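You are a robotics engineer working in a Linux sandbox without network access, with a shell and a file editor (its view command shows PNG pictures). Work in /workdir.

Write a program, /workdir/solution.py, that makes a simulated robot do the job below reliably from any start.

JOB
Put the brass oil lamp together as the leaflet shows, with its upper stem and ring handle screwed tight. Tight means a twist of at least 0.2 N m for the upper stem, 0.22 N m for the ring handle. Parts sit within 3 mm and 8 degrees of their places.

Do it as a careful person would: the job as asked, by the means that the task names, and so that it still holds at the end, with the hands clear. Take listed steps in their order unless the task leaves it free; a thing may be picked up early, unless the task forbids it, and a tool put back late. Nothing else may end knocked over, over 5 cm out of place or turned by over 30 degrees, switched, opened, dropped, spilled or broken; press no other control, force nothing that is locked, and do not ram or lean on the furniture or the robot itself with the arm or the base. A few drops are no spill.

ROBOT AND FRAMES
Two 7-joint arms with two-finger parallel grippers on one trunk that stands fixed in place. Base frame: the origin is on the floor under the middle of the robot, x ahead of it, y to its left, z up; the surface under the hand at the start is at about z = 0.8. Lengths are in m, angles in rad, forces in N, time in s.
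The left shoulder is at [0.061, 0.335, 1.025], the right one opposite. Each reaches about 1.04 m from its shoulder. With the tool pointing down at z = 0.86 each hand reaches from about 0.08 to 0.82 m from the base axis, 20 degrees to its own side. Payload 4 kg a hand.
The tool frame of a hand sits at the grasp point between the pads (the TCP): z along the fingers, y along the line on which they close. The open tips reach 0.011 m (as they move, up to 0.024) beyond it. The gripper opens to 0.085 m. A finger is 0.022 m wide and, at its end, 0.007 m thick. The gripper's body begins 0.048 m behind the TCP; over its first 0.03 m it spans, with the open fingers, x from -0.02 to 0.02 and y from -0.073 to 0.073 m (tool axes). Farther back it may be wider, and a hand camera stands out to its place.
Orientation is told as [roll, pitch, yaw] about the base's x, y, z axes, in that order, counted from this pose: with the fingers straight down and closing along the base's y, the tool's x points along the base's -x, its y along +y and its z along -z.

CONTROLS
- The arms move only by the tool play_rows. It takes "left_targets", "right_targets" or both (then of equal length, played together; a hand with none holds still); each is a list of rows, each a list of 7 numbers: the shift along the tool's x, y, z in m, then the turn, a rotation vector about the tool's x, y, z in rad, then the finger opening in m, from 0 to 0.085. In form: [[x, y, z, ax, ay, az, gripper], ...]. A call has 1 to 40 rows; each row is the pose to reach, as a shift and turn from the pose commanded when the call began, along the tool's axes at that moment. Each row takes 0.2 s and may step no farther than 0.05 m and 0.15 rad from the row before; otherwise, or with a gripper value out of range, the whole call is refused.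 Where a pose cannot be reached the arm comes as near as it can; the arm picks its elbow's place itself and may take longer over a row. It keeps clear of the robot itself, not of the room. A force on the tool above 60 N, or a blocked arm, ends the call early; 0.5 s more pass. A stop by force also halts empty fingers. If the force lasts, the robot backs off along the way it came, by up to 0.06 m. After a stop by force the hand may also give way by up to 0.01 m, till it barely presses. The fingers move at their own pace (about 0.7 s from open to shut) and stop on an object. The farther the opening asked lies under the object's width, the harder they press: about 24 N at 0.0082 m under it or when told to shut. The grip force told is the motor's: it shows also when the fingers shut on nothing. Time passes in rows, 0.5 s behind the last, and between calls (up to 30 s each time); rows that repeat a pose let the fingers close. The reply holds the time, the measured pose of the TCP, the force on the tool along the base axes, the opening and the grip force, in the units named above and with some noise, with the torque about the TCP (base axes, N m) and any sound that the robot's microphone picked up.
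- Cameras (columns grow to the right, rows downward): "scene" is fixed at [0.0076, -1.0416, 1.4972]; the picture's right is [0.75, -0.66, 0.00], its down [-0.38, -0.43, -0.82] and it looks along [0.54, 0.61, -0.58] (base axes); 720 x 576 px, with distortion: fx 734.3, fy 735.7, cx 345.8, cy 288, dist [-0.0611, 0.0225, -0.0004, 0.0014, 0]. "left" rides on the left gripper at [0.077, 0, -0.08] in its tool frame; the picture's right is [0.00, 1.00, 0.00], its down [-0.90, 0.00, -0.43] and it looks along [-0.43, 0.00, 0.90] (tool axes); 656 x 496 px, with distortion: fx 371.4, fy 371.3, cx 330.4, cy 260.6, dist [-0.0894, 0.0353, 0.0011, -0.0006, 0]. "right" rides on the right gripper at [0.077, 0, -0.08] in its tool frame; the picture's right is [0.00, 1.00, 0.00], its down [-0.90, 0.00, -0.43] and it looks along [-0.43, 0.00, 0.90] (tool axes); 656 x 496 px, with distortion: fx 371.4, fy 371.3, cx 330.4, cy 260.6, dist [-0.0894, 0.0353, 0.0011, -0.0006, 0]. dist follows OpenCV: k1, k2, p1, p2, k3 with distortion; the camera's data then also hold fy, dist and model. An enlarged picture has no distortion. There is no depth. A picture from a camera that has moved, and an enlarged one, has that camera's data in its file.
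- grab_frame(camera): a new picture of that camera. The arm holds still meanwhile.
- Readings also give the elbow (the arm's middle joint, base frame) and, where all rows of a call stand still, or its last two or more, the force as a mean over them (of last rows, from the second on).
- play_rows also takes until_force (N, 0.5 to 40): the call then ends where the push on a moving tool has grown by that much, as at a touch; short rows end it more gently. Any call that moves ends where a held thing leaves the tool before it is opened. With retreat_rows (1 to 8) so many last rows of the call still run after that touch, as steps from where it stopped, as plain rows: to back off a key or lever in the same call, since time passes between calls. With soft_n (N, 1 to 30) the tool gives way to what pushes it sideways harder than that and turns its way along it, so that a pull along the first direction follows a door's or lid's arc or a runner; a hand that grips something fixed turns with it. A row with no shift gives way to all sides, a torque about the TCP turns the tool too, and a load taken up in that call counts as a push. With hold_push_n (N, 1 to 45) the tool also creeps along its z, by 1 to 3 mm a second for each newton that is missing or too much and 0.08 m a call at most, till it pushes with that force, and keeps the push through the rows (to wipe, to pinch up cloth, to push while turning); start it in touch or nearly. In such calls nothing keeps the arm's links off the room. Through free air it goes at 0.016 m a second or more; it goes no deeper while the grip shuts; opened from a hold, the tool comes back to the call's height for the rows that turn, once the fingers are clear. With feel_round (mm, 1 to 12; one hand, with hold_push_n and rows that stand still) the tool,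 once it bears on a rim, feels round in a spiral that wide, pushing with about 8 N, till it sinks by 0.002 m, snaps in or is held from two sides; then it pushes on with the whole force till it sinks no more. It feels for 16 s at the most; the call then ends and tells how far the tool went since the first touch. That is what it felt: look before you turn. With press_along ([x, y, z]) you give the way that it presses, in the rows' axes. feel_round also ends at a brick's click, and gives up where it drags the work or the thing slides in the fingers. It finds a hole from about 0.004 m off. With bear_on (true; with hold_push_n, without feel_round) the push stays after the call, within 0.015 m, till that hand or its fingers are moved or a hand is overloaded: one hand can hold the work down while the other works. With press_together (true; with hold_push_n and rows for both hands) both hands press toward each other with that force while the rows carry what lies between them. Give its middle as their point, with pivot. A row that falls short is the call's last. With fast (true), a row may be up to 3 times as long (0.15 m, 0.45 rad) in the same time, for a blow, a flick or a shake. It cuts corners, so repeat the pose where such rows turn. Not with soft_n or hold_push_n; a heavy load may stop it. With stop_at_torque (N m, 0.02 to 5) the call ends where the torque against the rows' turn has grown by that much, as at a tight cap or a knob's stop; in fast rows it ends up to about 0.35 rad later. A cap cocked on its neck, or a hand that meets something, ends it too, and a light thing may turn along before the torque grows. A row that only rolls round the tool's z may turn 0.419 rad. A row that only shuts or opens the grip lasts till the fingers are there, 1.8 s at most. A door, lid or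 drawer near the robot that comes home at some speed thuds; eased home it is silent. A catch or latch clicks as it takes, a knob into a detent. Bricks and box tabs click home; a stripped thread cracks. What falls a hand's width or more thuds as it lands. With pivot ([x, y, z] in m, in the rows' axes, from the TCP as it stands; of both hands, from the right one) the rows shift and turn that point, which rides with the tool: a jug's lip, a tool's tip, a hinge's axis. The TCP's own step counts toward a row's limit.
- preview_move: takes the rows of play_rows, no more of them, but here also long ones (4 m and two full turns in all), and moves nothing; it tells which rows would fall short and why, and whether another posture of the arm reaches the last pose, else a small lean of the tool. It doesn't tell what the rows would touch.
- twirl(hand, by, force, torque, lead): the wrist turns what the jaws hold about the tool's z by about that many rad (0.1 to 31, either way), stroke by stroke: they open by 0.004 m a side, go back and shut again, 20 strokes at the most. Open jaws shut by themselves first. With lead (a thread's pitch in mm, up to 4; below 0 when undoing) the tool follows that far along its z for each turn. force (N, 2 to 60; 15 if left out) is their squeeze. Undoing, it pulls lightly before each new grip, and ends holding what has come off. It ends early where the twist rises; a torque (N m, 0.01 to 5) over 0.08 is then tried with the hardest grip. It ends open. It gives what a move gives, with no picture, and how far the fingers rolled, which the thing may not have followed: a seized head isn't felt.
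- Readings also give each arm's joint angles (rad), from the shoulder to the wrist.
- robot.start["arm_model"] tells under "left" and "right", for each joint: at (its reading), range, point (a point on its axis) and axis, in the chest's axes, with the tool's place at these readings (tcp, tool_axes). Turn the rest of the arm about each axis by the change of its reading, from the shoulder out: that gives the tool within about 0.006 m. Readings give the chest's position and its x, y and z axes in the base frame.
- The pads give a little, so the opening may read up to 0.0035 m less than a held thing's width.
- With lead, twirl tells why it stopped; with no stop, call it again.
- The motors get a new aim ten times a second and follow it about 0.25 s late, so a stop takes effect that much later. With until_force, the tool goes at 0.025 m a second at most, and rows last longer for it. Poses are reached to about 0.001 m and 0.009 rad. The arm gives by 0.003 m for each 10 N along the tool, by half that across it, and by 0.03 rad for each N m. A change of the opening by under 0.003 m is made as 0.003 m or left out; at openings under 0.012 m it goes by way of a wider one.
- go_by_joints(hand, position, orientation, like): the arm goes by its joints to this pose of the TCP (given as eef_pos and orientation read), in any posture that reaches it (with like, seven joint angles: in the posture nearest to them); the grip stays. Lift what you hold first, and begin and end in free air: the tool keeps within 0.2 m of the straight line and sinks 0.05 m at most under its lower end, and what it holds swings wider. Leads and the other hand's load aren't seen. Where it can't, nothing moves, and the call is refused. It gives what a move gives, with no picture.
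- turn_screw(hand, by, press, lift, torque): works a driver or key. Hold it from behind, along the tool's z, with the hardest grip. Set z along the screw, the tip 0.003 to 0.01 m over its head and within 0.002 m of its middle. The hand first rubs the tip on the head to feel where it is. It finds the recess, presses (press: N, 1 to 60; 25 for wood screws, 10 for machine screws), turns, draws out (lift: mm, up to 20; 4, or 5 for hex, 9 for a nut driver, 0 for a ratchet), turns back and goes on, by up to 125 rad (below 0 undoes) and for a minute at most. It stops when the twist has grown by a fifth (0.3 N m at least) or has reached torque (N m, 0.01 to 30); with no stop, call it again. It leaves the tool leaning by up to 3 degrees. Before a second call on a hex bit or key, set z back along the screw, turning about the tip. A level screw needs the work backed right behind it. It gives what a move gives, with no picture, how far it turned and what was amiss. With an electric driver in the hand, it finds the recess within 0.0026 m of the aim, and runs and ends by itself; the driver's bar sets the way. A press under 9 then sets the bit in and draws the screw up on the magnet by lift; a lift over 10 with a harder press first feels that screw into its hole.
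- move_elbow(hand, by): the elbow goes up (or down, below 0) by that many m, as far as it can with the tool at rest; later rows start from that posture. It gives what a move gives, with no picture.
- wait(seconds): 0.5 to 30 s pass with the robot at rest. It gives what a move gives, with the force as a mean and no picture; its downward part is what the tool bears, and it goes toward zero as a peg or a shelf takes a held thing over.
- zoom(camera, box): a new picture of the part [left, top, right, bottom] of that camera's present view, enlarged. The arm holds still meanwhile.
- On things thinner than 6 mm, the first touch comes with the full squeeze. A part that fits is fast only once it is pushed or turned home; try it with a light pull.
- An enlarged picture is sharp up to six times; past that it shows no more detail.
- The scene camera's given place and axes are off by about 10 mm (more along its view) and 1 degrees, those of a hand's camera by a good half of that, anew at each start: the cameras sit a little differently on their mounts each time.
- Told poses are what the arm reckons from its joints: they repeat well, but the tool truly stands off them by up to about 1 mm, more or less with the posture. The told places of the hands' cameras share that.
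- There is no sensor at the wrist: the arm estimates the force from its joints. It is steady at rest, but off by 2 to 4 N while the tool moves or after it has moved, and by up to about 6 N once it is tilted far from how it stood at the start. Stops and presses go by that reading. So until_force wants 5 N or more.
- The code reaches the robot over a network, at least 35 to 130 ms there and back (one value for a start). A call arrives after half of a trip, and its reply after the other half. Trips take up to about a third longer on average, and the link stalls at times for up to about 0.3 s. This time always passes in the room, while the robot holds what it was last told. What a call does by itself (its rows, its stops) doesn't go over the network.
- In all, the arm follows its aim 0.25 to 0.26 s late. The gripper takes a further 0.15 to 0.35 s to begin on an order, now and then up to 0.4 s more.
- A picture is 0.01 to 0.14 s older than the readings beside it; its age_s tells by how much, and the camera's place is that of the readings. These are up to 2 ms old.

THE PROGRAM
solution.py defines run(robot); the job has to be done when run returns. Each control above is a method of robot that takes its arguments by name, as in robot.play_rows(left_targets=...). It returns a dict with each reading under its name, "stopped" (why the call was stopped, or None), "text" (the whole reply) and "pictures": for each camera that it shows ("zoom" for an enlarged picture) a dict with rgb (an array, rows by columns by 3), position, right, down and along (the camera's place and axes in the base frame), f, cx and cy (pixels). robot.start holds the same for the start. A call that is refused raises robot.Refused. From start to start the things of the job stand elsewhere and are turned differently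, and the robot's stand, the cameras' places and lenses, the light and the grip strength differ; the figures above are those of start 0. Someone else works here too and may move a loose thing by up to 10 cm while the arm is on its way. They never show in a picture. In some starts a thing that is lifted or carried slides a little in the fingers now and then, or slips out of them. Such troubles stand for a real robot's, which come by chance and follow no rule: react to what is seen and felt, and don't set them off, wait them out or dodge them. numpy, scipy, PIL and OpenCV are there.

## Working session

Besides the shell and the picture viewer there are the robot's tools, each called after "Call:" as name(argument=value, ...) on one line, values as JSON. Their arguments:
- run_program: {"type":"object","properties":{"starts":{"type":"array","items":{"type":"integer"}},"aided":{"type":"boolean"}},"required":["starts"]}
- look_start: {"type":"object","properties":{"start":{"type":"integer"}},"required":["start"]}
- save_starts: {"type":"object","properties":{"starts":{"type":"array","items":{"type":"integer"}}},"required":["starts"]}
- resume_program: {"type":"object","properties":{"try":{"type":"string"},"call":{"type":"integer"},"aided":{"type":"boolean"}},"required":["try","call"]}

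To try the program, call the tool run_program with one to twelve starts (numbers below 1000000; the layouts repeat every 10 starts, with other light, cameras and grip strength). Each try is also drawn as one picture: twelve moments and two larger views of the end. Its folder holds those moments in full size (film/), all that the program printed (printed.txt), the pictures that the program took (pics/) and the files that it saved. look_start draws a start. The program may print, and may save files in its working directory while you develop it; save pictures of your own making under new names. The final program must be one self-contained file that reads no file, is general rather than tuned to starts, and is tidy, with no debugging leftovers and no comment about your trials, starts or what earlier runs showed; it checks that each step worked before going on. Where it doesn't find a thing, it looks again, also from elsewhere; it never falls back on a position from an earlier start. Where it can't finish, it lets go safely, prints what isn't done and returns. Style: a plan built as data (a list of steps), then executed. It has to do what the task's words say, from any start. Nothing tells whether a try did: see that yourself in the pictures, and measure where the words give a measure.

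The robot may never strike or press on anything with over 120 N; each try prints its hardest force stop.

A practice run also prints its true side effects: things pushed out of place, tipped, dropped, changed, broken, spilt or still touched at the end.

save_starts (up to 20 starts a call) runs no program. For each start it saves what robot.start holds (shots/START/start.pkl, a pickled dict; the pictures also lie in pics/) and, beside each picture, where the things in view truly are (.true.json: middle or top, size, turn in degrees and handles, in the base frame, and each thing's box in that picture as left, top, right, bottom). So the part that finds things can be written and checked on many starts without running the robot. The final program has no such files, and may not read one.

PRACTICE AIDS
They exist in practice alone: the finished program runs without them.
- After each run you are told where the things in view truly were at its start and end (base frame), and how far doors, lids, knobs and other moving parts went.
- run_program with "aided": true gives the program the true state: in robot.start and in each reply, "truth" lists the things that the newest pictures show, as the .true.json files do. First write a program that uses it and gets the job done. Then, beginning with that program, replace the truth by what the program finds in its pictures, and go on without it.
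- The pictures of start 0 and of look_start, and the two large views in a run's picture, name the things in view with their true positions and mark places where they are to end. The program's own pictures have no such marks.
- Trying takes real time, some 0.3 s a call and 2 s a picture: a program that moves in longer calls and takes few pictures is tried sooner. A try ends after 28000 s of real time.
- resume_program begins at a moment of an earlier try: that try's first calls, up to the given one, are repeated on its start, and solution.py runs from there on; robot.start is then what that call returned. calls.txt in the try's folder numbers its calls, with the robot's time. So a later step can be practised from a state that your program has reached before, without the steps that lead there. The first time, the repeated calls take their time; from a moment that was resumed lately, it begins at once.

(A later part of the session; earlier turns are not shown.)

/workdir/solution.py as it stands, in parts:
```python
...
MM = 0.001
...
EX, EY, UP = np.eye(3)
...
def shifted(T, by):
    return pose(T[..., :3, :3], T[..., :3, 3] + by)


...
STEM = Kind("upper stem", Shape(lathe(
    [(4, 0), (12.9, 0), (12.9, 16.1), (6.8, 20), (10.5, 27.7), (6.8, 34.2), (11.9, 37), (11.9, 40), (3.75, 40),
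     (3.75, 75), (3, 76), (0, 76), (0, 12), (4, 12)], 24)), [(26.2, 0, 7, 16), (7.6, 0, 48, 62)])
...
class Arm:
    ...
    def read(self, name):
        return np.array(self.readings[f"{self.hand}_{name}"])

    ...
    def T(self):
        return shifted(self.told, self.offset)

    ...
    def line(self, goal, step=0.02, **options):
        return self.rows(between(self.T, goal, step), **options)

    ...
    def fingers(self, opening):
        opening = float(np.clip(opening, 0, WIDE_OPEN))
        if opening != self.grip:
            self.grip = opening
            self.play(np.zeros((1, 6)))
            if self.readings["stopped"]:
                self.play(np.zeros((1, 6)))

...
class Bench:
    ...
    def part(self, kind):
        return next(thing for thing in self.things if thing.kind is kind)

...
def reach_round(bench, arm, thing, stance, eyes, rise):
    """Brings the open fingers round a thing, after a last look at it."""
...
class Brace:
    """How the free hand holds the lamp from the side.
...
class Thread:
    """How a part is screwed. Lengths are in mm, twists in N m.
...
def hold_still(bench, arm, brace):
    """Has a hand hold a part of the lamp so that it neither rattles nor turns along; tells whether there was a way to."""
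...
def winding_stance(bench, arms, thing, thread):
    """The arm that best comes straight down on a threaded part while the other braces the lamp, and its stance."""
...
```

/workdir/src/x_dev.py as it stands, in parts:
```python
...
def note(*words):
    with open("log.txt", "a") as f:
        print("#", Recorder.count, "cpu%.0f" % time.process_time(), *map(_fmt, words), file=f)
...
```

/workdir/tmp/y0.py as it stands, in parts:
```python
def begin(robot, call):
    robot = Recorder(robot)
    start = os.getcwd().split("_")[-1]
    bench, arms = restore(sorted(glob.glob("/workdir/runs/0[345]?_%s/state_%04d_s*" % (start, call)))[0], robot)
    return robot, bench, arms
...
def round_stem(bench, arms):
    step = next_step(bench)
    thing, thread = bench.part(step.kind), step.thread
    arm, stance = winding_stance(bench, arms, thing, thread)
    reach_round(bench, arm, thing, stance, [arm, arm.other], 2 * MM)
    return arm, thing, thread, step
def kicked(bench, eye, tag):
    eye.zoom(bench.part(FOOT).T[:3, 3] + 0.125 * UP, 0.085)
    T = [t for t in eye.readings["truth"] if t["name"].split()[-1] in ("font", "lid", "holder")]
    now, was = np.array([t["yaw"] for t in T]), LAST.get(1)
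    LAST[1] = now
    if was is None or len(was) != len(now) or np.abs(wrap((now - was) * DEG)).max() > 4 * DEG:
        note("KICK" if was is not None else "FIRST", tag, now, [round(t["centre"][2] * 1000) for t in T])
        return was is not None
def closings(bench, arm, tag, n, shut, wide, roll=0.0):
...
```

```bash
cd /workdir && cat src/k_grasp.py; grep -h "plan upper stem" runs/0{49,50,51}_*/log.txt | cut -c1-200
```

```text
# ---------------------------------------------------------------- ways to hold a part

PAD_HALF, PAD_LENGTH, PAD_CORNER = 10.8 * MM, 37 * MM, 5.25 * MM
# Grips on a shade that has fallen flat: width and height in mm, turn of the closing line from across it in degrees, cost.
SHADE_EDGES = ((15, 3.5, 0, 0.0), (53.4, 49.5, 0, 0.8), (72.5, 36.25, 90, 1.0), (72.5, 36.25, -90, 1.0))


def on_pad(x, z):
    """How far inside the pad's outline a place lies, with z counted from the fingertip."""
    side, end = np.abs(x) - PAD_HALF + PAD_CORNER, z + PAD_CORNER
    out = np.hypot(np.maximum(side, 0), np.maximum(end, 0)) + np.minimum(np.maximum(side, end), 0)
    return np.minimum(PAD_CORNER - out, PAD_LENGTH + z)


@dataclass
class Holds:
    """Tool poses in a part's frame with the widths held and how poor each is; any of turns may be applied to them."""
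    poses: np.ndarray
    widths: np.ndarray
    costs: np.ndarray
    turns: np.ndarray

    def __getitem__(self, some):
        return Holds(self.poses[some], self.widths[some], self.costs[some], self.turns)

    def fitting(self, kind):
        """Those with which nothing but the pads comes near the part, the best first."""
        fits, openings = np.zeros(len(self.poses), bool), np.ceil(self.widths / MM) * MM + 3 * MM
        for opening in np.unique(openings):
            fits[openings == opening] = hand_room(self.poses[openings == opening], opening, kind.shape.cloud(2.5 * MM), 2 * MM) > 1 * MM
        return self[fits][np.argsort(self.costs[fits])]


def look_alikes(kind, steps=24):
    """The turns of a sort of part that make no difference to a grip."""
    count = kind.turns or steps
    turns = spin(np.arange(count) * 2 * np.pi / count)
    return np.r_[turns, turns @ pose(np.diag([1.0, -1.0, -1.0]), UP * kind.height)] if kind.flips else turns


def as_resting(thing):
    """The look-alike of a thing's pose that comes nearest to one of its sort's resting rotations."""
    poses = thing.T @ look_alikes(thing.kind, 360)
    return poses[(poses[:, 2, :3] @ np.array(resting(thing.kind))[:, 2].T).max(1).argmax()]


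@functools.cache
def grasps(kind, rough=False):
    """The holds by a sort of part's listed grips, from all sides."""
    rows, offsets = [], MM * np.array(list(itertools.product((-8, -5, -2.5, 0, 2.5, 5, 8), (2, 3.5, 5.5, 8, 13))))
    for (width, closing, low, high), pitch in itertools.product([*kind.grips, *kind.rough_grips * rough], range(-120, 181, 5)):
        tip, spots = fingertip(width * MM), np.outer(np.linspace(low, high, 5) * MM, UP)
        middle = pose(rot(UP * (closing - 90) * DEG) @ TOOL_DOWN @ rot(pitch * DEG * EY), spots[2])
        for across, depth in offsets[pitch % 2::2]:
            G = middle @ pose(p=(across, 0, depth - tip))
            x, _, z = apply(inv(G), spots).T
            margins = on_pad(x, z - tip)
            touch = ramp(margins, 0, 4.5 * MM).mean()
            if touch > 0.35 and (rough or margins.max() > 3 * MM):
                cost = 2.5 * (1 - touch) + 10 * abs(across) + 0.25 * min(abs(pitch - 44) * DEG, 1.5)
                rows.append((G, width * MM, cost))
    return Holds(*map(np.array, zip(*rows)), look_alikes(kind)).fitting(kind)


@functools.cache
def edge_grasps():
    """The holds by a shade's edges with which the pads reach just past its faces."""
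    rows = []
    for (width, height, turn, cost), pitch, depth in itertools.product(SHADE_EDGES, range(-160, 161, 5), (2.4, 3.2, 4.2, 6)):
        R = rot(turn * DEG * EX) @ TOOL_DOWN @ rot(pitch * DEG * EY)
        down = R[0] * np.sign(R[0, 2])
        lowest = (np.clip(4 * down[0], -1, 1) * (PAD_HALF - PAD_CORNER), 0, fingertip(width * MM) - PAD_CORNER) + PAD_CORNER * down
        rows.append((pose(R, height * MM * UP) @ pose(p=depth * MM * down - lowest), width * MM, cost + 8 / depth + 0.3 * abs(down[0])))
    return Holds(*map(np.array, zip(*rows)), look_alikes(SHADE)).fitting(SHADE)


def pinches(thing, batches, count=1000):
    """Holds from above for a thing as it lies, wherever the two pads meet it squarely; good enough to shift it."""
    chance, T, shape = np.random.default_rng(0), as_resting(thing), thing.kind.shape
    points, found = shape.cloud(max(1.5 * MM, shape.radius / 20)).astype(np.float32), []
    for _ in range(batches):
        yaw, tilt, across, depth = chance.uniform((0, -50 * DEG, -9 * MM, 2 * MM), (2 * np.pi, 70 * DEG, 9 * MM, 12 * MM), (count, 4)).T
        lean = rot(np.outer(chance.normal(0, 7 * DEG, count), EX))
        tips = inv(T) @ tool_pose(apply(T, chance.choice(points, count)), yaw, tilt) @ pose(lean, np.c_[across, 0 * yaw, depth])
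        x, y, z = np.moveaxis((points - tips[:, None, :3, 3].astype(np.float32)) @ tips[:, :3, :3].astype(np.float32), 2, 0)
        margin = on_pad(x, z)
        ends, margins, centres = [], [], []
        for side in (y, -y):
            ends.append(np.where(margin > 0, side, -1).max(1))
            touched = (margin > 0) & (side > ends[-1][:, None] - 0.3 * MM)
            margins.append(np.where(touched, margin, 0).max(1))
            centres.append(np.c_[(x * touched).sum(1), (z * touched).sum(1)] / np.maximum(touched.sum(1), 1)[:, None])
        widths, margins = sum(ends), np.minimum(*margins)
        skew = np.linalg.norm(centres[0] - centres[1], axis=1) / np.maximum(widths, 5 * MM)
        good = (margins > 2 * MM) & (skew < 0.25) & (widths > 3.5 * MM) & (widths < WIDE_OPEN - 6 * MM)
        shift = np.c_[0 * yaw, (ends[0] - ends[1]) / 2, -fingertip(np.clip(widths, 0, WIDE_OPEN))]
        found.append([part[good] for part in (tips @ pose(p=shift), widths, 1.5 + 4 * skew + 2 * ramp(margins, 6 * MM, 2 * MM))])
    return Holds(*map(np.concatenate, zip(*found)), np.eye(4)[None]).fitting(thing.kind)


# ---------------------------------------------------------------- choosing how to take a part and put it down

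BACK_OFF = np.array([8, 18, 30, 45]) * MM
OVER_GROUND, BESIDE_THINGS = 0.8 * MM, 1.5 * MM
ON_GROUND = -2.2 * MM  # a flat thing is only caught with the fingertips resting on the table


@dataclass
class Goal:
    """Poses at which a part is held, how far it goes straight up from them, and a cost for the tool's poses there."""
    poses: np.ndarray
    rise: float
    cost: callable = lambda tools: 0.0


@dataclass
class Stance:
    """How the hand stands at a part: it comes or goes open by way of back, and laden by way of above."""
    cost: float
    tool: np.ndarray
    part: np.ndarray
    opening: float
    back: np.ndarray
    above: np.ndarray
    q_back: np.ndarray
    q_above: np.ndarray


class Stances:
    """All the ways in which one arm can hold a part at a goal."""

    def __init__(self, bench, arm, thing, goal, holds, widths):
        self.bench, self.arm, self.kind, poses = bench, arm, thing.kind, goal.poses
        self.poses, self.rise, self.widths = poses, goal.rise, widths
        self.tools, self.floor = poses @ holds[:, None], ON_GROUND if thing.kind is SHADE else OVER_GROUND
        middles = (poses @ pose(p=thing.kind.shape.middle))[:, :3, 3]
        lowest = np.array([(tools[:, 2, :3] @ self.corners(n).T).min(1) + tools[:, 2, 3] for n, tools in enumerate(self.tools)])
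        free = lowest > bench.ground(middles, -0.015) + self.floor
        _, first, group = np.unique(np.c_[holds[:, :3, :3].reshape(-1, 9), widths].round(3) + 0.0, True, True, axis=0)
        reach = np.full((len(first), len(poses)), np.inf)
        np.minimum.at(reach, group.ravel(), np.where(free, 0, np.inf))
        for some in np.array_split(np.argwhere(reach == 0), 1 + reach.size // 2000):
            reach[tuple(some.T)] = self.reaches(self.tools[first[some[:, 0]], some[:, 1]])[1].min(1) if len(some) else 0
        self.rough = np.where(free, reach[group.ravel()] + goal.cost(self.tools), np.inf)
        self.bound = self.rough.min(1)
        points = np.concatenate([bench.cloud([thing]), Space.of_arm(arm.other, arm.other.rest, Space.MARGIN)])
        away = cKDTree(middles).query(points)[0]
        self.points = np.r_[points[away < 0.08], thin_out(points[(away >= 0.08) & (away < 0.45)], 8 * MM)]
        self.tree = cKDTree(self.points)
        self.found = {}

    def corners(self, n):
        return hand_corners(round(self.widths[n] + 2 * MM, 3))

    def reaches(self, tools):
        """Postures for tool poses with their costs; those that the arm has failed to get to cost more."""
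        q, low = self.arm.chain.postures(tools)
        high = self.arm.chain.postures(shifted(tools, UP * self.rise))[1]
        shunned = sum(2 * ramp(effort(q, other), 1.0, 0.3) for other in self.arm.shunned)
        across = 3 * ramp(SIDE[self.arm.hand] * tools[:, 1:2, 3], -0.15, -0.35)
        return q, (low + high) / 2 + 0.08 * effort(q, self.arm.q) + across + shunned

    def best(self, n):
        """The best stance with the n-th hold, or None."""
        if n not in self.found:
            self.found[n] = self.search(n)
        return self.found[n]

    def search(self, n):
        options = np.argsort(self.rough[n])[:min(40, np.isfinite(self.rough[n]).sum())]
        clear = self.bench.above_ground(self.tools[n, options], self.corners(n))
        options, clear = options[clear > self.floor], clear[clear > self.floor]
        room = hand_room(self.tools[n, options], self.widths[n] + 6 * MM, self.points, 10 * MM)
        costs = np.where(room > BESIDE_THINGS, self.rough[n, options] + ramp(clear, 3.5 * MM, OVER_GROUND) ** 2, np.inf)
        bounds, best = costs + self.cramped(room), None
        for k in np.argsort(bounds)[:4]:
            if bounds[k] < (best.cost if best else np.inf):
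                stance = self.checked(n, options[k], costs[k])
                best = stance if stance and (not best or stance.cost < best.cost) else best
        return best

    @staticmethod
    def cramped(room):
        return ramp(room, 10 * MM, BESIDE_THINGS) ** 2

    def follow(self, q, tools):
        """The postures along these tool poses if they are easy and free, else None."""
        chain = self.arm.chain
        path = chain.follow(q, tools)
        if path is None or np.isinf(chain.strain(path)).any():
            return None
        return path if self.tree.query(chain.spine(path), distance_upper_bound=0.08)[0].min() > 0.07 else None

    def checked(self, n, k, base_cost):
        tool, width = self.tools[n, k], self.widths[n]
        above = shifted(tool, np.outer(np.linspace(0, self.rise, 2 + int(self.rise / 0.015)), UP))
        laden = hand_room(above, width, self.points, 10 * MM).min()
        (q,), (costs,) = self.reaches(tool[None])
        paths = (self.follow(start, above[[0, len(above) // 2, -1]]) for start in q[np.argsort(costs)[:min(3, np.isfinite(costs).sum())]])
        rising = next((path for path in paths if path is not None), None) if laden > BESIDE_THINGS else None
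        if rising is None:
            return None
        own, best = apply(self.poses[k], self.kind.shape.cloud(3 * MM)), None
        ways = [(-tool[:3, 2], 0.0), (UP, 0.1)]
        ways += [(tool[:3, 0], 0.5), (-tool[:3, 0], 0.5)] if self.rise == 0 else []
        for spare, (way, extra) in itertools.product((18 * MM, 11 * MM, 6 * MM), ways):
            cost = base_cost + extra + 0.7 * ramp(spare, 18 * MM, 6 * MM) ** 2
            if best and cost + self.cramped(laden) >= best.cost:
                continue
            opening, back = min(width + spare, WIDE_OPEN), shifted(tool, np.outer(np.r_[0, BACK_OFF], way))
            room = min(hand_room(back, opening, self.points, 10 * MM).min(), hand_room(back[1:], opening, own, 3 * MM).min() * 4,
                       self.bench.above_ground(back, hand_corners(opening)).min() * 10, laden)
            cost += self.cramped(room)
            leaving = self.follow(rising[0], back[-1:]) if room > BESIDE_THINGS and not (best and cost >= best.cost) else None
            if leaving is not None:
                best = Stance(cost, tool, self.poses[k], opening, back[-1], above[-1], leaving[-1], rising[-1])
        return best


@dataclass
class Transfer:
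    cost: float
    arm: Arm
    thing: Thing
    hold: np.ndarray
    width: float
    pick: Stance
    place: Stance


def plan_transfer(bench, arm, thing, holds, goals, beat=np.inf):
    """The best way for one arm to take a thing by one of these holds to one of these goals, or None."""
    T = as_resting(thing)
    lever = np.cross(T[2, :3], thing.kind.shape.cloud(3 * MM).mean(0) - (holds.poses @ pose(p=0.012 * UP))[:, :3, 3])
    costs = holds.costs + np.linalg.norm(lever, axis=1) / 0.05 * (abs(T[2, 2]) < 0.8 or len(holds.turns) == 1)
    tried = sum((holds.poses[:, :3, :3] * hold[:3, :3]).sum((1, 2)) > 1 + 2 * np.cos(30 * DEG)
                for kind, hand, hold in bench.tried if kind is thing.kind and hand == arm.hand)
    costs = costs + 0.6 * tried ** 3
    picks, best = Stances(bench, arm, thing, Goal(T @ holds.turns, 0.035), holds.poses, holds.widths), None
    for goal in goals:
        some = [n for n in np.nonzero(costs + picks.bound < beat)[0] if picks.found.get(n, True)]
        if not some:
            break
        places = Stances(bench, arm, thing, goal, holds.poses[some], holds.widths[some])
        bound = (costs + picks.bound)[some] + places.bound
        for m in np.argsort(bound):
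            if bound[m] >= beat:
                break
            n = some[m]
            pick = picks.best(n)
            place = pick and costs[n] + pick.cost + places.bound[m] < beat and places.best(m)
            cost = costs[n] + pick.cost + place.cost + 0.15 * max(effort(pick.q_above, place.q_above) - 1.5, 0) if place else np.inf
            if cost < beat:
                best = Transfer(cost, arm, thing, holds.poses[n], holds.widths[n], pick, place)
                beat = 0.9 * best.cost - 0.1
    return best
# 427 cpu89 plan upper stem 24 1 right 2.62 w26 | tilt 42 az -39 camz -0.67 open 44 c 1.36 | tilt 50 az 75 camz 0.77 open 44 c 0.68
# 407 cpu90 plan upper stem 24 1 right 1.32 w26 | tilt 22 az -7 camz -0.38 open 44 c 0.51 | tilt 70 az 105 camz 0.94 open 44 c 0.39
# 584 cpu103 plan upper stem 24 1 None
# 584 cpu105 plan upper stem 24 4 None
# 584 cpu107 plan upper stem 1 4 right 7.78 w77 | tilt 14 az 18 camz 0.25 open 85 c 0.36 | tilt 14 az 38 camz 0.25 open 85 c 5.56
# 609 cpu109 plan upper stem 24 1 right 1.09 w26 | tilt 22 az 122 camz -0.38 open 44 c 0.31 | tilt 70 az 105 camz 0.94 open 44 c 0.37
# 552 cpu108 plan upper stem 24 1 right 1.33 w26 | tilt 37 az -21 camz -0.55 open 44 c 0.55 | tilt 30 az 45 camz 0.50 open 44 c 0.35
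# 389 cpu87 plan upper stem 24 1 right 2.94 w26 | tilt 17 az 26 camz -0.12 open 37 c 1.75 | tilt 85 az 60 camz 1.00 open 44 c 0.61
# 402 cpu95 plan upper stem 24 1 right 2.17 w8 | tilt 20 az -13 camz -0.22 open 26 c 0.94 | tilt 80 az 75 camz 0.98 open 26 c 0.26
# 407 cpu92 plan upper stem 24 1 right 3.32 w8 | tilt 17 az -69 camz 0.12 open 26 c 1.21 | tilt 100 az 45 camz 0.98 open 26 c 0.51
# 627 cpu113 plan upper stem 24 1 None
# 627 cpu115 plan upper stem 24 4 None
# 627 cpu118 plan upper stem 1 4 None
# 627 cpu118 plan upper stem 24 1 None
# 627 cpu119 plan upper stem 24 4 None
# 627 cpu122 plan upper stem 1 4 None
# 627 cpu122 plan upper stem 24 1 None
# 627 cpu123 plan upper stem 24 4 None
# 627 cpu125 plan upper stem 1 4 None
# 627 cpu126 plan upper stem 24 1 None
# 627 cpu126 plan upper stem 24 4 None
# 627 cpu129 plan upper stem 1 4 None
# 627 cpu129 plan upper stem 24 1 None
# 627 cpu130 plan upper stem 24 4 None
# 627 cpu132 plan upper stem 1 4 None
# 627 cpu133 plan upper stem 24 1 None
# 627 cpu133 plan upper stem 24 4 None
# 627 cpu136 plan upper stem 1 4 None
# 627 cpu136 plan upper stem 24 1 None
# 627 cpu137 plan upper stem 24 4 None
# 627 cpu139 plan upper stem 1 4 None
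# 384 cpu84 plan upper stem 24 1 right 1.13 w8 | tilt 15 az -34 camz -0.26 open 26 c 0.22 | tilt 50 az 75 camz 0.77 open 26 c 0.16
# 448 cpu88 plan upper stem 24 1 right 5.34 w8 | tilt 30 az -10 camz 0.10 open 14 c 2.60 | tilt 100 az 45 camz 0.98 open 26 c 0.42
# 461 cpu93 plan upper stem 24 1 right 5.20 w8 | tilt 23 az 89 camz 0.38 open 26 c 1.64 | tilt 115 az 45 camz 0.91 open 26 c 1.43
# 439 cpu100 plan upper stem 24 1 right 2.51 w26 | tilt 27 az -71 camz -0.37 open 44 c 1.07 | tilt 70 az 75 camz 0.94 open 44 c 0.76
# 538 cpu110 plan upper stem 24 1 right 1.21 w26 | tilt 22 az -7 camz -0.38 open 44 c 0.25 | tilt 70 az 75 camz 0.94 open 44 c 0.52
# 424 cpu97 plan upper stem 24 1 None
# 424 cpu99 plan upper stem 24 4 None
# 424 cpu102 plan upper stem 1 4 right 7.79 w77 | tilt 14 az 18 camz 0.25 open 85 c 0.52 | tilt 15 az 37 camz 0.25 open 85 c 5.40
# 448 cpu103 plan upper stem 24 1 right 0.96 w26 | tilt 32 az 120 camz -0.53 open 44 c 0.13 | tilt 60 az 105 camz 0.87 open 44 c 0.50
# 383 cpu104 plan upper stem 24 1 right 0.71 w26 | tilt 28 az -12 camz -0.40 open 44 c 0.26 | tilt 40 az 60 camz 0.64 open 44 c 0.25
# 521 cpu96 plan upper stem 24 1 right 2.17 w26 | tilt 16 az 28 camz -0.13 open 44 c 1.00 | tilt 85 az 60 camz 1.00 open 44 c 0.58
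# 483 cpu121 plan upper stem 24 1 right 1.89 w8 | tilt 17 az -27 camz -0.13 open 26 c 0.64 | tilt 85 az 75 camz 1.00 open 26 c 0.19
# 386 cpu97 plan upper stem 24 1 right 2.69 w8 | tilt 17 az -68 camz 0.13 open 26 c 0.76 | tilt 100 az 45 camz 0.98 open 26 c 0.50
# 460 cpu102 plan upper stem 24 1 right 3.38 w8 | tilt 17 az -59 camz 0.12 open 26 c 1.18 | tilt 100 az 45 camz 0.98 open 26 c 0.51
# 390 cpu95 plan upper stem 24 1 None
# 390 cpu98 plan upper stem 24 4 None
# 390 cpu101 plan upper stem 1 4 None
# 390 cpu101 plan upper stem 24 4 None
# 390 cpu112 plan upper stem 1 4 right 8.73 w40 | tilt 34 az -62 camz 0.55 open 58 c 0.95 | tilt 34 az 66 camz 0.55 open 58 c 5.67
# 420 cpu114 plan upper stem 24 1 right 1.32 w26 | tilt 17 az 150 camz -0.30 open 44 c 0.15 | tilt 75 az 75 camz 0.97 open 44 c 0.63
# 450 cpu109 plan upper stem 24 1 right 1.07 w8 | tilt 15 az -33 camz -0.26 open 26 c 0.23 | tilt 50 az 75 camz 0.77 open 26 c 0.10
# 380 cpu102 plan upper stem 24 1 right 4.74 w8 | tilt 23 az 90 camz 0.38 open 26 c 1.62 | tilt 115 az 45 camz 0.91 open 26 c 0.96
# 489 cpu126 plan upper stem 24 1 right 1.22 w26 | tilt 22 az -7 camz -0.38 open 44 c 0.26 | tilt 70 az 75 camz 0.94 open 44 c 0.52
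# 430 cpu112 plan upper stem 24 1 None
# 430 cpu114 plan upper stem 24 4 None
# 430 cpu117 plan upper stem 1 4 right 8.20 w77 | tilt 14 az 18 camz 0.25 open 85 c 0.69 | tilt 14 az 83 camz 0.24 open 85 c 5.66
# 457 cpu120 plan upper stem 24 1 left 1.24 w26 | tilt 8 az 168 camz -0.13 open 44 c 0.16 | tilt 85 az -105 camz 1.00 open 44 c 0.61
# 388 cpu110 plan upper stem 24 1 right 0.83 w26 | tilt 28 az -12 camz -0.40 open 44 c 0.37 | tilt 40 az 60 camz 0.64 open 44 c 0.25
# 380 cpu100 plan upper stem 24 1 right 1.79 w26 | tilt 17 az 26 camz -0.12 open 44 c 0.67 | tilt 85 az 60 camz 1.00 open 44 c 0.54
# 403 cpu121 plan upper stem 24 1 right 1.89 w8 | tilt 17 az -27 camz -0.14 open 26 c 0.64 | tilt 85 az 75 camz 1.00 open 26 c 0.19
# 412 cpu114 plan upper stem 24 1 right 3.11 w8 | tilt 17 az -68 camz 0.13 open 19 c 1.19 | tilt 100 az 45 camz 0.98 open 26 c 0.49
# 533 cpu126 plan upper stem 24 1 None
# 533 cpu129 plan upper stem 24 4 None
# 533 cpu132 plan upper stem 1 4 None
# 533 cpu133 plan upper stem 24 4 right 8.98 w26 | tilt 15 az -59 camz 0.05 open 37 c 2.13 | tilt 2 az 45 camz 0.04 open 44 c 5.57
# 533 cpu144 plan upper stem 1 4 right 8.98 w26 | tilt 15 az -59 camz 0.05 open 37 c 2.13 | tilt 2 az 45 camz 0.04 open 44 c 5.57
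# 602 cpu150 plan upper stem 24 1 None
# 602 cpu151 plan upper stem 24 4 None
# 602 cpu154 plan upper stem 1 4 None
# 602 cpu155 plan upper stem 24 4 right 9.82 w26 | tilt 15 az -61 camz 0.04 open 32 c 1.86 | tilt 2 az -15 camz 0.04 open 44 c 5.62
# 602 cpu167 plan upper stem 1 4 right 9.82 w26 | tilt 15 az -61 camz 0.04 open 32 c 1.86 | tilt 2 az -15 camz 0.04 open 44 c 5.62
# 668 cpu173 plan upper stem 24 1 None
# 668 cpu173 plan upper stem 24 4 None
# 668 cpu177 plan upper stem 1 4 None
# 668 cpu177 plan upper stem 24 4 right 14.17 w26 | tilt 15 az -60 camz 0.04 open 32 c 1.97 | tilt 2 az 15 camz 0.04 open 44 c 5.67
# 668 cpu189 plan upper stem 1 4 right 14.17 w26 | tilt 15 az -60 camz 0.04 open 32 c 1.97 | tilt 2 az 15 camz 0.04 open 44 c 5.67
# 823 cpu205 plan upper stem 24 1 None
# 823 cpu206 plan upper stem 24 4 None
# 823 cpu209 plan upper stem 1 4 None
# 823 cpu210 plan upper stem 24 4 None
# 823 cpu220 plan upper stem 1 4 right 10.73 w41 | tilt 35 az -77 camz 0.57 open 52 c 1.80 | tilt 34 az 67 camz 0.56 open 59 c 5.76
# 850 cpu222 plan upper stem 24 1 right 1.25 w26 | tilt 17 az 164 camz -0.30 open 44 c 0.21 | tilt 75 az 75 camz 0.97 open 44 c 0.50
# 472 cpu135 plan upper stem 24 1 right 1.06 w8 | tilt 19 az 3 camz -0.24 open 26 c 0.21 | tilt 50 az 75 camz 0.77 open 26 c 0.10
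# 516 cpu136 plan upper stem 24 1 None
# 516 cpu138 plan upper stem 24 4 None
# 516 cpu142 plan upper stem 1 4 None
# 516 cpu142 plan upper stem 24 4 None
# 516 cpu154 plan upper stem 1 4 None
# 516 cpu154 plan upper stem 24 4 None
# 516 cpu166 plan upper stem 1 4 right 9.15 w24 | tilt 23 az 90 camz 0.39 open 42 c 1.55 | tilt 23 az 45 camz 0.39 open 42 c 5.70
# 540 cpu168 plan upper stem 24 1 right 0.99 w26 | tilt 17 az -134 camz -0.30 open 44 c 0.07 | tilt 75 az 105 camz 0.97 open 44 c 0.50
```

```bash
cd /workdir && cat > tmp/y21.py <<'EOF'
def run(robot):
    robot, bench, arms = begin(robot, 489)
    thing = bench.part(STEM)
    brace = Brace(STEM, [((0, 0, 11), 26.2, 0)])
    thread = Thread(7.6, 7.6, 75, 0.4, 0.2, 0.42, brace)
    arm, stance = winding_stance(bench, arms, thing, thread)
    reach_round(bench, arm, thing, stance, [arm, arm.other], 2 * MM)
    helper = arm.other
    if not hold_still(bench, helper, brace): return
    kicked(bench, helper, "start")
    if closings(bench, arm, "top while base held", 18, 4.6 * MM, 16 * MM): return
    arm.fingers(0)
    if closings(bench, helper, "base while top held", 14, 23 * MM, 34 * MM): return
    arm.fingers(16 * MM)
    closings(bench, arm, "top alone", 20, 4.6 * MM, 16 * MM)
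EOF
cat src/[a-w]_*.py src/x_dev.py tmp/y0.py tmp/y21.py > solution.py && python3 -m py_compile solution.py && echo ok
```

```text
ok
```

Call:
resume_program(try="036_start51", call=489, aided=true)

```text
start 51: the program ran to its end; ended at 918 s after 120 calls; force stops 0; side effects: velon stem is still touched; picture: runs/066_start51/film.png
truly, at the start (base frame, m): lamp foot middle [0.7, -0.01, 0.886], turned -90.0 degrees; baluster middle [0.585, 0.2, 0.833], turned -90.0 degrees; drip pan middle [0.68, 0.355, 0.821], turned -96.0 degrees; brass bead middle [0.562, 0.123, 0.823], turned -165.0 degrees; oil font middle [0.71, 0.16, 0.834], turned -45.0 degrees; wick holder middle [0.57, 0.32, 0.822], turned -90.0 degrees; wick holder middle [0.57, 0.27, 0.822], turned -90.0 degrees; wick holder middle [0.556, 0.382, 0.808], turned 177.0 degrees; wick holder middle [0.62, 0.27, 0.822], turned -90.0 degrees; font lid middle [0.605, -0.134, 0.824], turned 150.0 degrees; shade bar middle [0.666, -0.206, 0.822], turned -93.0 degrees; fluted collar middle [0.659, -0.337, 0.82], turned -157.0 degrees; lamp shade middle [0.752, -0.181, 0.85], turned -3.0 degrees; lamp shade middle [0.748, -0.256, 0.85], turned -3.0 degrees; upper stem middle [0.567, -0.24, 0.826], turned 90.0 degrees; ring handle middle [0.711, -0.264, 0.822], turned -39.0 degrees
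truly, at the end (base frame, m): lamp foot middle [0.582, -0.035, 0.886], turned -76.0 degrees; baluster middle [0.583, -0.035, 0.847], turned -110.0 degrees; drip pan middle [0.582, -0.035, 0.874], turned 141.0 degrees; brass bead middle [0.583, -0.035, 0.891], turned -147.0 degrees; oil font middle [0.582, -0.035, 0.92], turned -27.0 degrees; wick holder middle [0.633, -0.062, 0.946], turned -101.0 degrees; wick holder middle [0.555, -0.085, 0.947], turned -119.0 degrees; wick holder middle [0.607, 0.018, 0.949], turned 71.0 degrees; wick holder middle [0.531, -0.007, 0.947], turned -123.0 degrees; font lid middle [0.583, -0.034, 0.95], turned 128.0 degrees; shade bar middle [0.666, -0.206, 0.822], turned -93.0 degrees; fluted collar middle [0.659, -0.337, 0.82], turned -157.0 degrees; lamp shade middle [0.752, -0.181, 0.85], turned -3.0 degrees; lamp shade middle [0.748, -0.256, 0.85], turned -3.0 degrees; upper stem middle [0.582, -0.035, 1.003], turned -83.0 degrees; ring handle middle [0.711, -0.264, 0.822], turned -39.0 degrees
```

```bash
cd /workdir; grep "^#\|TEXT" runs/066_start51/log.txt | cut -c1-220; tail -5 runs/066_start51/log.txt | cut -c1-200
```

```text
# 489 cpu1 screw left 1.59 [ 0.37  0.81 -0.72  0.8   0.5   1.66 -0.34] brace 0.66
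# 489 cpu1 screw right 0.54 [ 0.41  0.79 -0.37  0.57  0.27  1.8  -0.09] brace 0.50
# 497 cpu1 pick upper stem right [0.65 0.83] [221. 293.] [ 0.48 -0.21 -0.64] 0.00
# 499 cpu2 steady (0.56 [-0.25 -0.93 -0.26] -0.97 0.05)
# 504 cpu2 pick upper stem left [0.6] [270.] [-2.13 -2.46 -0.04] 0.00
# 507 cpu2 braced 25.50 30.3 [ 2.9 -2.   0.8]
# 508 cpu2 FIRST start [ -30.  -92. -151.   72. -121.  127.] (920 946 946 946 946 950)
# 580 cpu2 TRUE calm top while base held
# 609 cpu3 KICK base while top held open6 [ -26. -100. -128.   70. -108.  129.] (920 948 948 946 947 950)
606 t917 play_rows l n1 [ 0.  0.  0.  0.  0.  0. 23.]  -> [585.9 -19.7 981.3] F [-1.   0.4  1.1] M [ 0.55 -0.22  0.16] gap 25.5/18 
607 zoom r {'box': [137, 83, 528, 378]}
608 t918 play_rows l n1 [ 0.  0.  0.  0.  0.  0. 34.]  -> [585.9 -19.7 981.3] F [-0.9  0.4  1. ] M [ 0.5  -0.26  0.12] gap 34.8/0 
609 zoom r {'box': [137, 83, 528, 378]}
# 609 cpu3 KICK base while top held open6 [ -26. -100. -128.   70. -108.  129.] (920 948 948 946 947 950)
```

```bash
cd /workdir; for r in 059 060 061 062 063 064; do echo == $r; grep "^#" runs/${r}_start51/log.txt | grep -v "pick\|screw" | cut -c1-170 | head -14; done; ls tmp/y*.py; sed -n 1,40p runs/060_start51/log.txt | cut -c1-170 | tail -28
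```

```text
== 059
# 500 cpu3 TRUE before foo -76 z886 bal -110 z847 pan 141 z874 bea -147 z891 fon -30 z920 hol -92 z946 hol -151 z946 hol 72 z946 hol -121 z946 lid 127 z950 ste -85 z1003
# 529 cpu3 TRUE grip1.0 foo -76 z886 bal -110 z847 pan 141 z874 bea -147 z891 fon -38 z920 hol -105 z946 hol 148 z946 hol 106 z946 hol -75 z946 lid 102 z950 ste -85 z1003
== 060
# 500 cpu3 FIRST before [ -30.  -92. -151.   72. -121.  127.] (920 946 946 946 946 950)
# 503 cpu3 KICK thin shut0 [ -15.  -48.  -80.  121. -112.  138.] (920 946 947 947 947 950)
== 061
# 501 cpu2 TRUE before foo -76 z886 bal -110 z847 pan 141 z874 bea -147 z891 fon -30 z920 hol -92 z946 hol -151 z946 hol 72 z946 hol -121 z946 lid 127 z950 ste -85 z1003
== 062
# 499 cpu2 TRUE limits [-3.05  3.05] -0.12 2.93
# 500 cpu2 FIRST before [ -30.  -92. -151.   72. -121.  127.] (920 946 946 946 946 950)
# 512 cpu2 TRUE ((0.58 -0.04 1.00))
# 582 cpu3 TRUE calm
== 063
# 500 cpu2 FIRST before [ -30.  -92. -151.   72. -121.  127.] (920 946 946 946 946 950)
# 554 cpu3 KICK squeeze0 [ -22. -103.  170.  122.  -94.  119.] (920 946 947 948 947 950)
== 064
# 500 cpu2 FIRST before [ -30.  -92. -151.   72. -121.  127.] (920 946 946 946 946 950)
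# 577 cpu2 KICK pair12 [ -33.  -60.  148.  137. -147.  112.] (920 877 815 808 946 950)
tmp/y0.py
tmp/y1.py
tmp/y10.py
tmp/y11.py
tmp/y12.py
tmp/y2.py
tmp/y20.py
tmp/y21.py
tmp/y3.py
tmp/y4.py
tmp/y5.py
tmp/y6.py
tmp/y7.py
tmp/y8.py
tmp/y9.py
# 489 cpu1 screw left 0.55 [ 0.48  0.95 -0.68  0.45  0.56  1.82  0.02] brace 0.93
# 489 cpu2 screw right 0.33 [ 0.38  0.78 -0.39  0.75  0.27  1.65 -0.12] brace 1.09
490 t824 play_rows r n1 [ 0.  0.  0.  0.  0.  0. 44.]  -> [ 567.4  -93.7 1000.4] F [ 0.  -0.8 -3.2] M [ 0.47 -0.22 -0.55] gap 44.7/0 
491 t826 play_rows r n2 [ 37.69  -0.47 -13.36  -0.03   0.01  -0.04  44.  ]  -> [ 567.2  -93.6 1040.4] F [-3.3 -0.9 -1.9] M [ 0.48 -0.5  -0.88] gap 44.7/0 
492 t831 go_by_joints r {'position': [0.801, -0.224, 1.157]} -> [ 801.5 -223.9 1157. ] F [-2.2 -1.1 -0.8] M [ 0.15 -0.15 -0.13] gap 44.7/0 
493 t836 go_by_joints r {'position': [0.443, -0.114, 1.2]} -> [ 442.4 -114.1 1200.7] F [-1.7 -2.5  1.2] M [ 0.45 -0.32 -0.17] gap 44.7/0 
494 t838 play_rows r n8 [160.59   0.3  157.85   0.11  -0.06  -0.29  44.  ]  -> [ 582.2  -33.7 1042.9] F [-1.9 -2.2 -0.3] M [ 0.27 -0.5  -0.05] gap 44.7/0 
495 t838 play_rows r n1 [-0.38  1.66 -0.15 -0.11 -0.    0.17 44.  ]  -> [ 582.5  -35.  1042.1] F [-2.1 -0.4 -1.9] M [ 0.05 -0.45  0.04] gap 44.7/0 
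496 zoom r {'box': [156, 169, 508, 435]}
497 zoom l {'box': [266, 160, 407, 266]}
# 497 cpu3 pick upper stem right [0.77 0.83] [234. 203.] [ 0.44 -0.29 -0.46] 0.00
498 t840 play_rows r n1 [ 0.26  0.85 -0.48 -0.11 -0.12  0.11 44.  ]  -> [ 583.4  -35.5 1042.8] F [-1.7 -2.   0.8] M [ 0.16 -0.24  0.01] gap 44.7/0 
499 t842 play_rows r n10 [ 0.04 -0.12 45.22  0.12  0.4   0.11 44.  ] {'until_force': 12} -> [583.3 -36.  997.7] F [-1.4 -2.4 -0.6] M [ 0.17 -0.31  0.  ] gap 44.7/0 
500 zoom l {'box': [227, 61, 445, 226]}
# 500 cpu3 FIRST before [ -30.  -92. -151.   72. -121.  127.] (920 946 946 946 946 950)
501 t844 play_rows r n4 [  0.    -0.07 -36.     0.     0.     0.    44.  ]  -> [ 582.7  -36.1 1034.3] F [-0.7 -1.8 -1.1] M [ 0.24 -0.09 -0.2 ] gap 44.7/0 
502 t846 play_rows r n1 [0. 0. 0. 0. 0. 0. 4.]  -> [ 582.7  -36.2 1034.1] F [-1.1 -1.4 -0.7] M [ 0.11 -0.22 -0.16] gap 8.1/18 
503 zoom l {'box': [227, 61, 445, 226]}
# 503 cpu3 KICK thin shut0 [ -15.  -48.  -80.  121. -112.  138.] (920 946 947 947 947 950)
```

```bash
cd /workdir && cat >> tmp/y0.py <<'EOF'
def cycles(bench, arm, eye, tag, n, shut, wide, every=2):
    for k in range(n):
        arm.fingers(shut)
        arm.fingers(wide)
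        if k % every == every - 1 and kicked(bench, eye, "%s cycle%d" % (tag, k)): return True
    note("TRUE calm", tag, n)
EOF
cat > tmp/y22.py <<'EOF'
def run(robot):
    robot, bench, arms = begin(robot, 489)
    arm, thing, thread, step = round_stem(bench, arms)
    helper = arm.other
    if not hold_still(bench, helper, thread.brace): return
    kicked(bench, helper, "start")
    for _ in range(3):
        helper.line(shifted(helper.T, -1.2 * MM * UP), 0.3 * MM)
        note("pressed", helper.read("force"), helper.T[:3, 3] / MM)
        if helper.read("force")[2] > 8: break
    if kicked(bench, helper, "pressed"): return
    cycles(bench, arm, helper, "cup pressed", 30, 23 * MM, 34 * MM)
EOF
cat src/[a-w]_*.py src/x_dev.py tmp/y0.py tmp/y22.py > solution.py && python3 -m py_compile solution.py && echo ok
```

```text
ok
```

Call:
resume_program(try="036_start51", call=489, aided=true)

```text
start 51: the program ran to its end; ended at 857 s after 22 calls; force stops 0; side effects: velon wick1 on the floor; velon wick3 on the floor; velon font is still touched; picture: runs/067_start51/film.png
truly, at the start (base frame, m): lamp foot middle [0.7, -0.01, 0.886], turned -90.0 degrees; baluster middle [0.585, 0.2, 0.833], turned -90.0 degrees; drip pan middle [0.68, 0.355, 0.821], turned -96.0 degrees; brass bead middle [0.562, 0.123, 0.823], turned -165.0 degrees; oil font middle [0.71, 0.16, 0.834], turned -45.0 degrees; wick holder middle [0.57, 0.32, 0.822], turned -90.0 degrees; wick holder middle [0.57, 0.27, 0.822], turned -90.0 degrees; wick holder middle [0.556, 0.382, 0.808], turned 177.0 degrees; wick holder middle [0.62, 0.27, 0.822], turned -90.0 degrees; font lid middle [0.605, -0.134, 0.824], turned 150.0 degrees; shade bar middle [0.666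, -0.206, 0.822], turned -93.0 degrees; fluted collar middle [0.659, -0.337, 0.82], turned -157.0 degrees; lamp shade middle [0.752, -0.181, 0.85], turned -3.0 degrees; lamp shade middle [0.748, -0.256, 0.85], turned -3.0 degrees; upper stem middle [0.567, -0.24, 0.826], turned 90.0 degrees; ring handle middle [0.711, -0.264, 0.822], turned -39.0 degrees
truly, at the end (base frame, m): lamp foot middle [0.583, -0.035, 0.886], turned -76.0 degrees; baluster middle [0.583, -0.035, 0.847], turned -110.0 degrees; drip pan middle [0.583, -0.035, 0.874], turned 141.0 degrees; brass bead middle [0.583, -0.035, 0.891], turned -147.0 degrees; oil font middle [0.583, -0.035, 0.92], turned -26.0 degrees; wick holder middle [0.635, -0.06, 0.947], turned -47.0 degrees; wick holder middle [0.855, 0.639, 0.008], turned -31.0 degrees; wick holder middle [0.609, 0.017, 0.945], turned 96.0 degrees; wick holder middle [0.509, 0.691, 0.053], turned -170.0 degrees; font lid middle [0.583, -0.035, 0.95], turned 133.0 degrees; shade bar middle [0.666, -0.206, 0.822], turned -93.0 degrees; fluted collar middle [0.659, -0.337, 0.82], turned -157.0 degrees; lamp shade middle [0.752, -0.181, 0.85], turned -3.0 degrees; lamp shade middle [0.748, -0.256, 0.85], turned -3.0 degrees; upper stem middle [0.583, -0.035, 1.003], turned -85.0 degrees; ring handle middle [0.711, -0.264, 0.822], turned -39.0 degrees
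```

```bash
cd /workdir; grep "^#\|TEXT" runs/067_start51/log.txt | cut -c1-220; tail -5 runs/067_start51/log.txt | cut -c1-200
```

```text
# 489 cpu1 screw left 0.55 [ 0.48  0.95 -0.68  0.45  0.56  1.82  0.02] brace 0.93
# 489 cpu2 screw right 0.33 [ 0.38  0.78 -0.39  0.75  0.27  1.65 -0.12] brace 1.09
# 497 cpu2 pick upper stem right [0.76 0.83] [235. 209.] [ 0.48  0.02 -0.45] 0.00
# 499 cpu3 steady (1.09 [-0.18 -0.95 -0.26] -0.97 0.04)
# 503 cpu3 pick oil font left [0.58] [495.] [-0.75 -0.36  0.05] 0.48
# 506 cpu3 braced 17.10 30.7 [ 0.9 -0.2  1.2]
# 507 cpu3 FIRST start [ -27. -133.  -81.   69. -133.  131.] (920 946 927 946 946 950)
    TEXT heard: thud, thud, thud, thud
# 508 cpu3 pressed [0.4 0.4 3.4] [612.44  33.46 933.64]
# 509 cpu3 pressed [-1.4 -1.   3.1] [612.04  33.06 931.74]
    TEXT heard: thud, thud, thud, thud
# 510 cpu3 pressed [-2.  -0.1  5.2] [612.14  32.96 931.34]
# 511 cpu3 KICK pressed [-26. -47. -31.  96. 147. 133.] (920 947 8 945 94 950)
510 t856 play_rows l n4 [1.16 0.01 0.31 0.   0.   0.   0.  ]  -> [611.6  33.6 931.7] F [-2.  -0.1  5.2] M [ 0.42 -0.17  0.13] gap 17.1/31 
    TEXT heard: thud, thud, thud, thud
# 510 cpu3 pressed [-2.  -0.1  5.2] [612.14  32.96 931.34]
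511 zoom l {'box': [63, 122, 545, 486]}
# 511 cpu3 KICK pressed [-26. -47. -31.  96. 147. 133.] (920 947 8 945 94 950)
```

```bash
cd /workdir; cat > tmp/t90.py <<'EOF'
import glob, re
for f in sorted(glob.glob('/workdir/runs/0[345]*/log.txt')):
    L = open(f).read().split('\n')
    a = next((i for i, l in enumerate(L) if 'CHECKPOINT s9' in l), None)
    b = next((i for i, l in enumerate(L) if 'CHECKPOINT s11' in l), len(L))
    if a is None: continue
    n, out = 0, []
    for i in range(a, b):
        l = L[i]
        if 'CHECKPOINT s10' in l: out.append('|')
        if 'braced' in l: out.append('B')
        if ' wring ' in l: n += 1; out.append('w')
        if 'heard' in l: out.append('[%s <- %s]' % (l.split('heard:')[1].strip()[:30], ' '.join(L[i-1].split()[2:14])[:70]))
    s = ''.join(out)
    if '[' in s: print(f.split('/')[-2], s[:520]); print()
EOF
python3 tmp/t90.py
```

```text
031_start41 |ww[thud, thud, thud <- play_rows r n16 [ 0. 0. 0.79 0. 0. 177.31 0. ]]wwwwwwwwwwwwwwwwwwwwwwwwwwwwwwwwwwwwwwwwwwwwwwwwwwwwwwwwwwwwwww

036_start51 |w[thud <- play_rows r n38 [ 0. 0. 0.76 0. 0. 169.91 23. ]]wwwwwwwwwwwwwwwww

036_start53 |wwwwwwwwwwwwwwwwwwwwwww[thud, thud, thud <- play_rows r n40 [ 0. 0. 0.8 0. 0. 180.01 23. ]]wwwwwwwwwwwwwwwwwwwwwwwwww

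048_start67 [thud, thud, thud, thud <- go_by_joints r {'position': [0.587, -0.124, 0.989]} -> [ 587.2 -124. 9]

048_start68 |[thud, thud, thud, thud <- play_rows l n8 [ 0. 0. 0. 0. 0. 169.17 23. ]]wwwwwwwwwwwwww

050_start87 |Bww[thud, thud, thud <- play_rows r n8 [ 0. 0. 0. 0. 0. 179.31 23. ]]wwwwwwwwww

051_start93 |Bw[thud <- play_rows r n8 [ 0. 0. 0. 0. 0. 161.78 23. ]]wwwwwwwwwwBwwwww

051_start95 |B[thud, thud <- play_rows l n8 [ 0. 0. 0. 0. 0. 171.58 23. ]]wwwwwwwwwwwwww

051_start99 [thud, thud <- play_rows r n2 [-1.64 -0.11 -0.96 0.07 0.19 0.07 0. ] {'until_force':]Bwwwwwwwwwwww
```

```bash
cd /workdir && for r in 050_start87 036_start53 031_start41; do echo == $r; awk '/CHECKPOINT s10/{f=1} f' runs/$r/log.txt | grep "wring\|heard" | cut -c1-130 | awk '{print} /heard/{exit}' | tail -26 | awk 'NR<=3 || NR>=22'; done; grep -h "play_rows. n[0-9]* .*\(joints allow\|fell\)" runs/065_start51/log.txt | head -3; sed -n 1,97p src/f_chain.py
```

```text
== 050_start87
# 468 cpu120 wring 3.14 0.25 False 2.55 twist -0.03 [594.23 -38.73] 4.55 wound 0.41 25.30 15.8
# 473 cpu120 wring 3.14 0.25 False 2.97 twist 0.03 [594.18 -38.58] 3.45 wound 0.88 25.30 16.1
    TEXT heard: thud, thud, thud
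== 036_start53
# 437 cpu119 wring 3.14 False twist 0.05 [526.01 -38.87 999.2 ] 0.68 25.60 17.2
# 442 cpu119 wring 3.14 True twist -0.03 [526.01 -38.87 999.2 ] 2.40 25.60 17.4
# 445 cpu119 wring 0.07 False twist 0.03 [526.01 -38.87 999.2 ] 2.34 25.60 26.0
# 528 cpu120 wring 3.14 False twist 0.04 [525.21 -38.97 999.9 ] 1.89 23.60 1.1
# 531 cpu120 wring 0.07 False twist -0.02 [525.21 -38.97 999.9 ] 1.83 23.60 26.1
    TEXT heard: thud, thud, thud
== 031_start41
# 429 cpu84 wring 3.14 False twist 0.01 [ 598.28  -29.78 1000.53] 0.58
# 434 cpu84 wring 3.14 False twist -0.03 [598.43 -29.73 999.58] 0.60
    TEXT heard: thud, thud, thud


# ---------------------------------------------------------------- an arm's kinematics

def euler_zyz(R):
    """Both sets of z-y-z angles of rotations, along a new next to last axis."""
    a, c = np.arctan2(R[..., 1, 2], R[..., 0, 2]), np.arctan2(R[..., 2, 1], -R[..., 2, 0])
    b = np.arccos(np.clip(R[..., 2, 2], -1, 1))
    return np.stack([np.stack([a, b, c], -1), np.stack([a + np.pi, -b, c + np.pi], -1)], -2)


class Chain:
    """Seven joints: a shoulder and a wrist of three each, with an elbow between."""
    SWIVELS = np.linspace(-0.6, 1.2, 7)

    def __init__(self, model, chest, side):
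        T = np.eye(4)
        axes, points = [], []
        for axis, point, angle in zip(unit(model["axis"]), np.array(model["point"]), model["at"]):
            axes.append(T[:3, :3] @ axis)
            points.append(apply(T, point))
            T = T @ pose(p=point) @ pose(rot(-angle * axis)) @ pose(p=-point)
        self.home = T @ pose(rot(rotvec(np.array(model["tool_axes"]).T)), model["tcp"])
        self.axes, self.points, self.chest, self.side = np.array(axes), np.array(points), chest, side
        self.limit = np.array(model["range"])
        self.upper, self.fore, self.hand = np.diff([*self.points[[1, 3, 5], 2], self.home[2, 3]])
        self.shoulder = np.array([*self.points[0, :2], self.points[1, 2]])

    def forward(self, q):
        """Tool poses, joint axes and points on them for a stack of postures."""
        R, t = np.tile(self.chest[:3, :3], (len(q), 1, 1)), np.tile(self.chest[:3, 3], (len(q), 1))
        turns = rot((q[..., None] * self.axes).reshape(-1, 3)).reshape(-1, 7, 3, 3)
        axes, points = np.empty((2, len(q), 7, 3))
        for j in range(7):
            axes[:, j], points[:, j] = R @ self.axes[j], R @ self.points[j] + t
            R = R @ turns[:, j]
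            t = points[:, j] - R @ self.points[j]
        return pose(R, t) @ self.home, axes, points

    def strain(self, q):
        """How awkward postures are; endless beyond the joints' ranges."""
        spare = np.minimum(q - self.limit[:, 0], self.limit[:, 1] - q)
        cost = (ramp(spare, 0.7, 0.1) ** 2).sum(-1) + 0.4 * ramp(np.abs(q[..., 5]), 0.4, 0.1)
        cost += 0.03 * (q[..., [0, 2, 4, 6]] ** 2).sum(-1)
        return np.where((spare > (0.1, 0.1, 0.1, 0.22, 0.1, 0.1, 0.1)).all(-1), cost, np.inf)

    def crowding(self, elbow, wrist):
        """A cost for an elbow or wrist, in the chest's frame, that comes near the trunk or over to the other arm's side."""
        near = np.maximum(ramp(elbow[..., 1] * self.side, 0.27, 0.15) * ramp(elbow[..., 0], 0.38, 0.28),
                          ramp(wrist[..., 1] * self.side, 0.34, 0.24) * ramp(wrist[..., 0], 0.28, 0.19))
        near = np.maximum(near, ramp(wrist[..., 1] * self.side, -0.03, -0.22))
        return np.where(near < 1, 2 * near ** 2, np.inf)

    def postures(self, tools):
        """For each tool pose, postures that reach it to a few mm, and how awkward each is."""
        T = inv(self.chest) @ tools
        wrist = T[:, :3, 3] - self.hand * T[:, :3, 2] - self.shoulder
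        along = unit(wrist)[:, None]
        bend = np.arccos(np.clip(((wrist ** 2).sum(1) - self.upper ** 2 - self.fore ** 2) / (2 * self.upper * self.fore), -1, 1))
        lift = np.arctan2(self.fore * np.sin(bend), self.upper + self.fore * np.cos(bend))[:, None, None]
        above = unit(UP - along * along[..., 2:])
        out = np.cos(self.SWIVELS)[:, None] * above + np.sin(self.SWIVELS)[:, None] * self.side * np.cross(above, along)
        z, y = np.cos(lift) * along + np.sin(lift) * out, np.cross(out, along)
        upper = np.stack([np.cross(y, z), y, z], -1)
        fore = upper @ rot(np.outer(bend, EY))[:, None]
        q = np.empty((len(T), len(self.SWIVELS), 2, 2, 7))
        q[..., :3], q[..., 3] = euler_zyz(upper)[:, :, :, None], bend[:, None, None, None]
        q[..., 4:] = euler_zyz(np.swapaxes(fore, -1, -2) @ (T[:, :3, :3] @ self.home[:3, :3].T)[:, None])[:, :, None]
        q = wrap(q * np.sign(self.axes.sum(1)))
        crowded = self.crowding(self.shoulder + self.upper * z, (self.shoulder + wrist)[:, None])
        cost = self.strain(q) + (0.35 * (self.SWIVELS - 0.3) ** 2 + crowded)[..., None, None]
        return q.reshape(len(T), -1, 7), cost.reshape(len(T), -1)

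    def follow(self, q, tools):
        """The postures that take the tool through these poses with least motion, or None if it falls short."""
        path = []
        for goal in tools:
            for _ in range(14):
                (T,), (axes,), (points,) = self.forward(q[None])
                error = np.r_[goal[:3, 3] - T[:3, 3], 0.3 * rotvec(goal[:3, :3] @ T[:3, :3].T)]
                if np.linalg.norm(error) < 0.3 * MM:
                    break
                J = np.c_[np.cross(axes, T[:3, 3] - points), 0.3 * axes].T
                step = J.T @ np.linalg.solve(J @ J.T + 5e-5 * np.eye(6), error)
                q = q + step * min(1, 0.3 / np.abs(step).max())
            else:
                return None
            if (q < self.limit[:, 0] + 0.04).any() or (q > self.limit[:, 1] - 0.04).any():
                return None
            path.append(q)

    def spine(self, q):
        """Points along the upper arm and the forearm for a stack of postures."""
        shoulder, elbow, wrist = np.moveaxis(self.forward(q)[2][:, [1, 3, 5], None], 1, 0)
        share = np.linspace(0, 1, 8)[:, None]
        return np.concatenate([shoulder + (elbow - shoulder) * share[3:], elbow + (wrist - elbow) * share[1:]], 1)
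```

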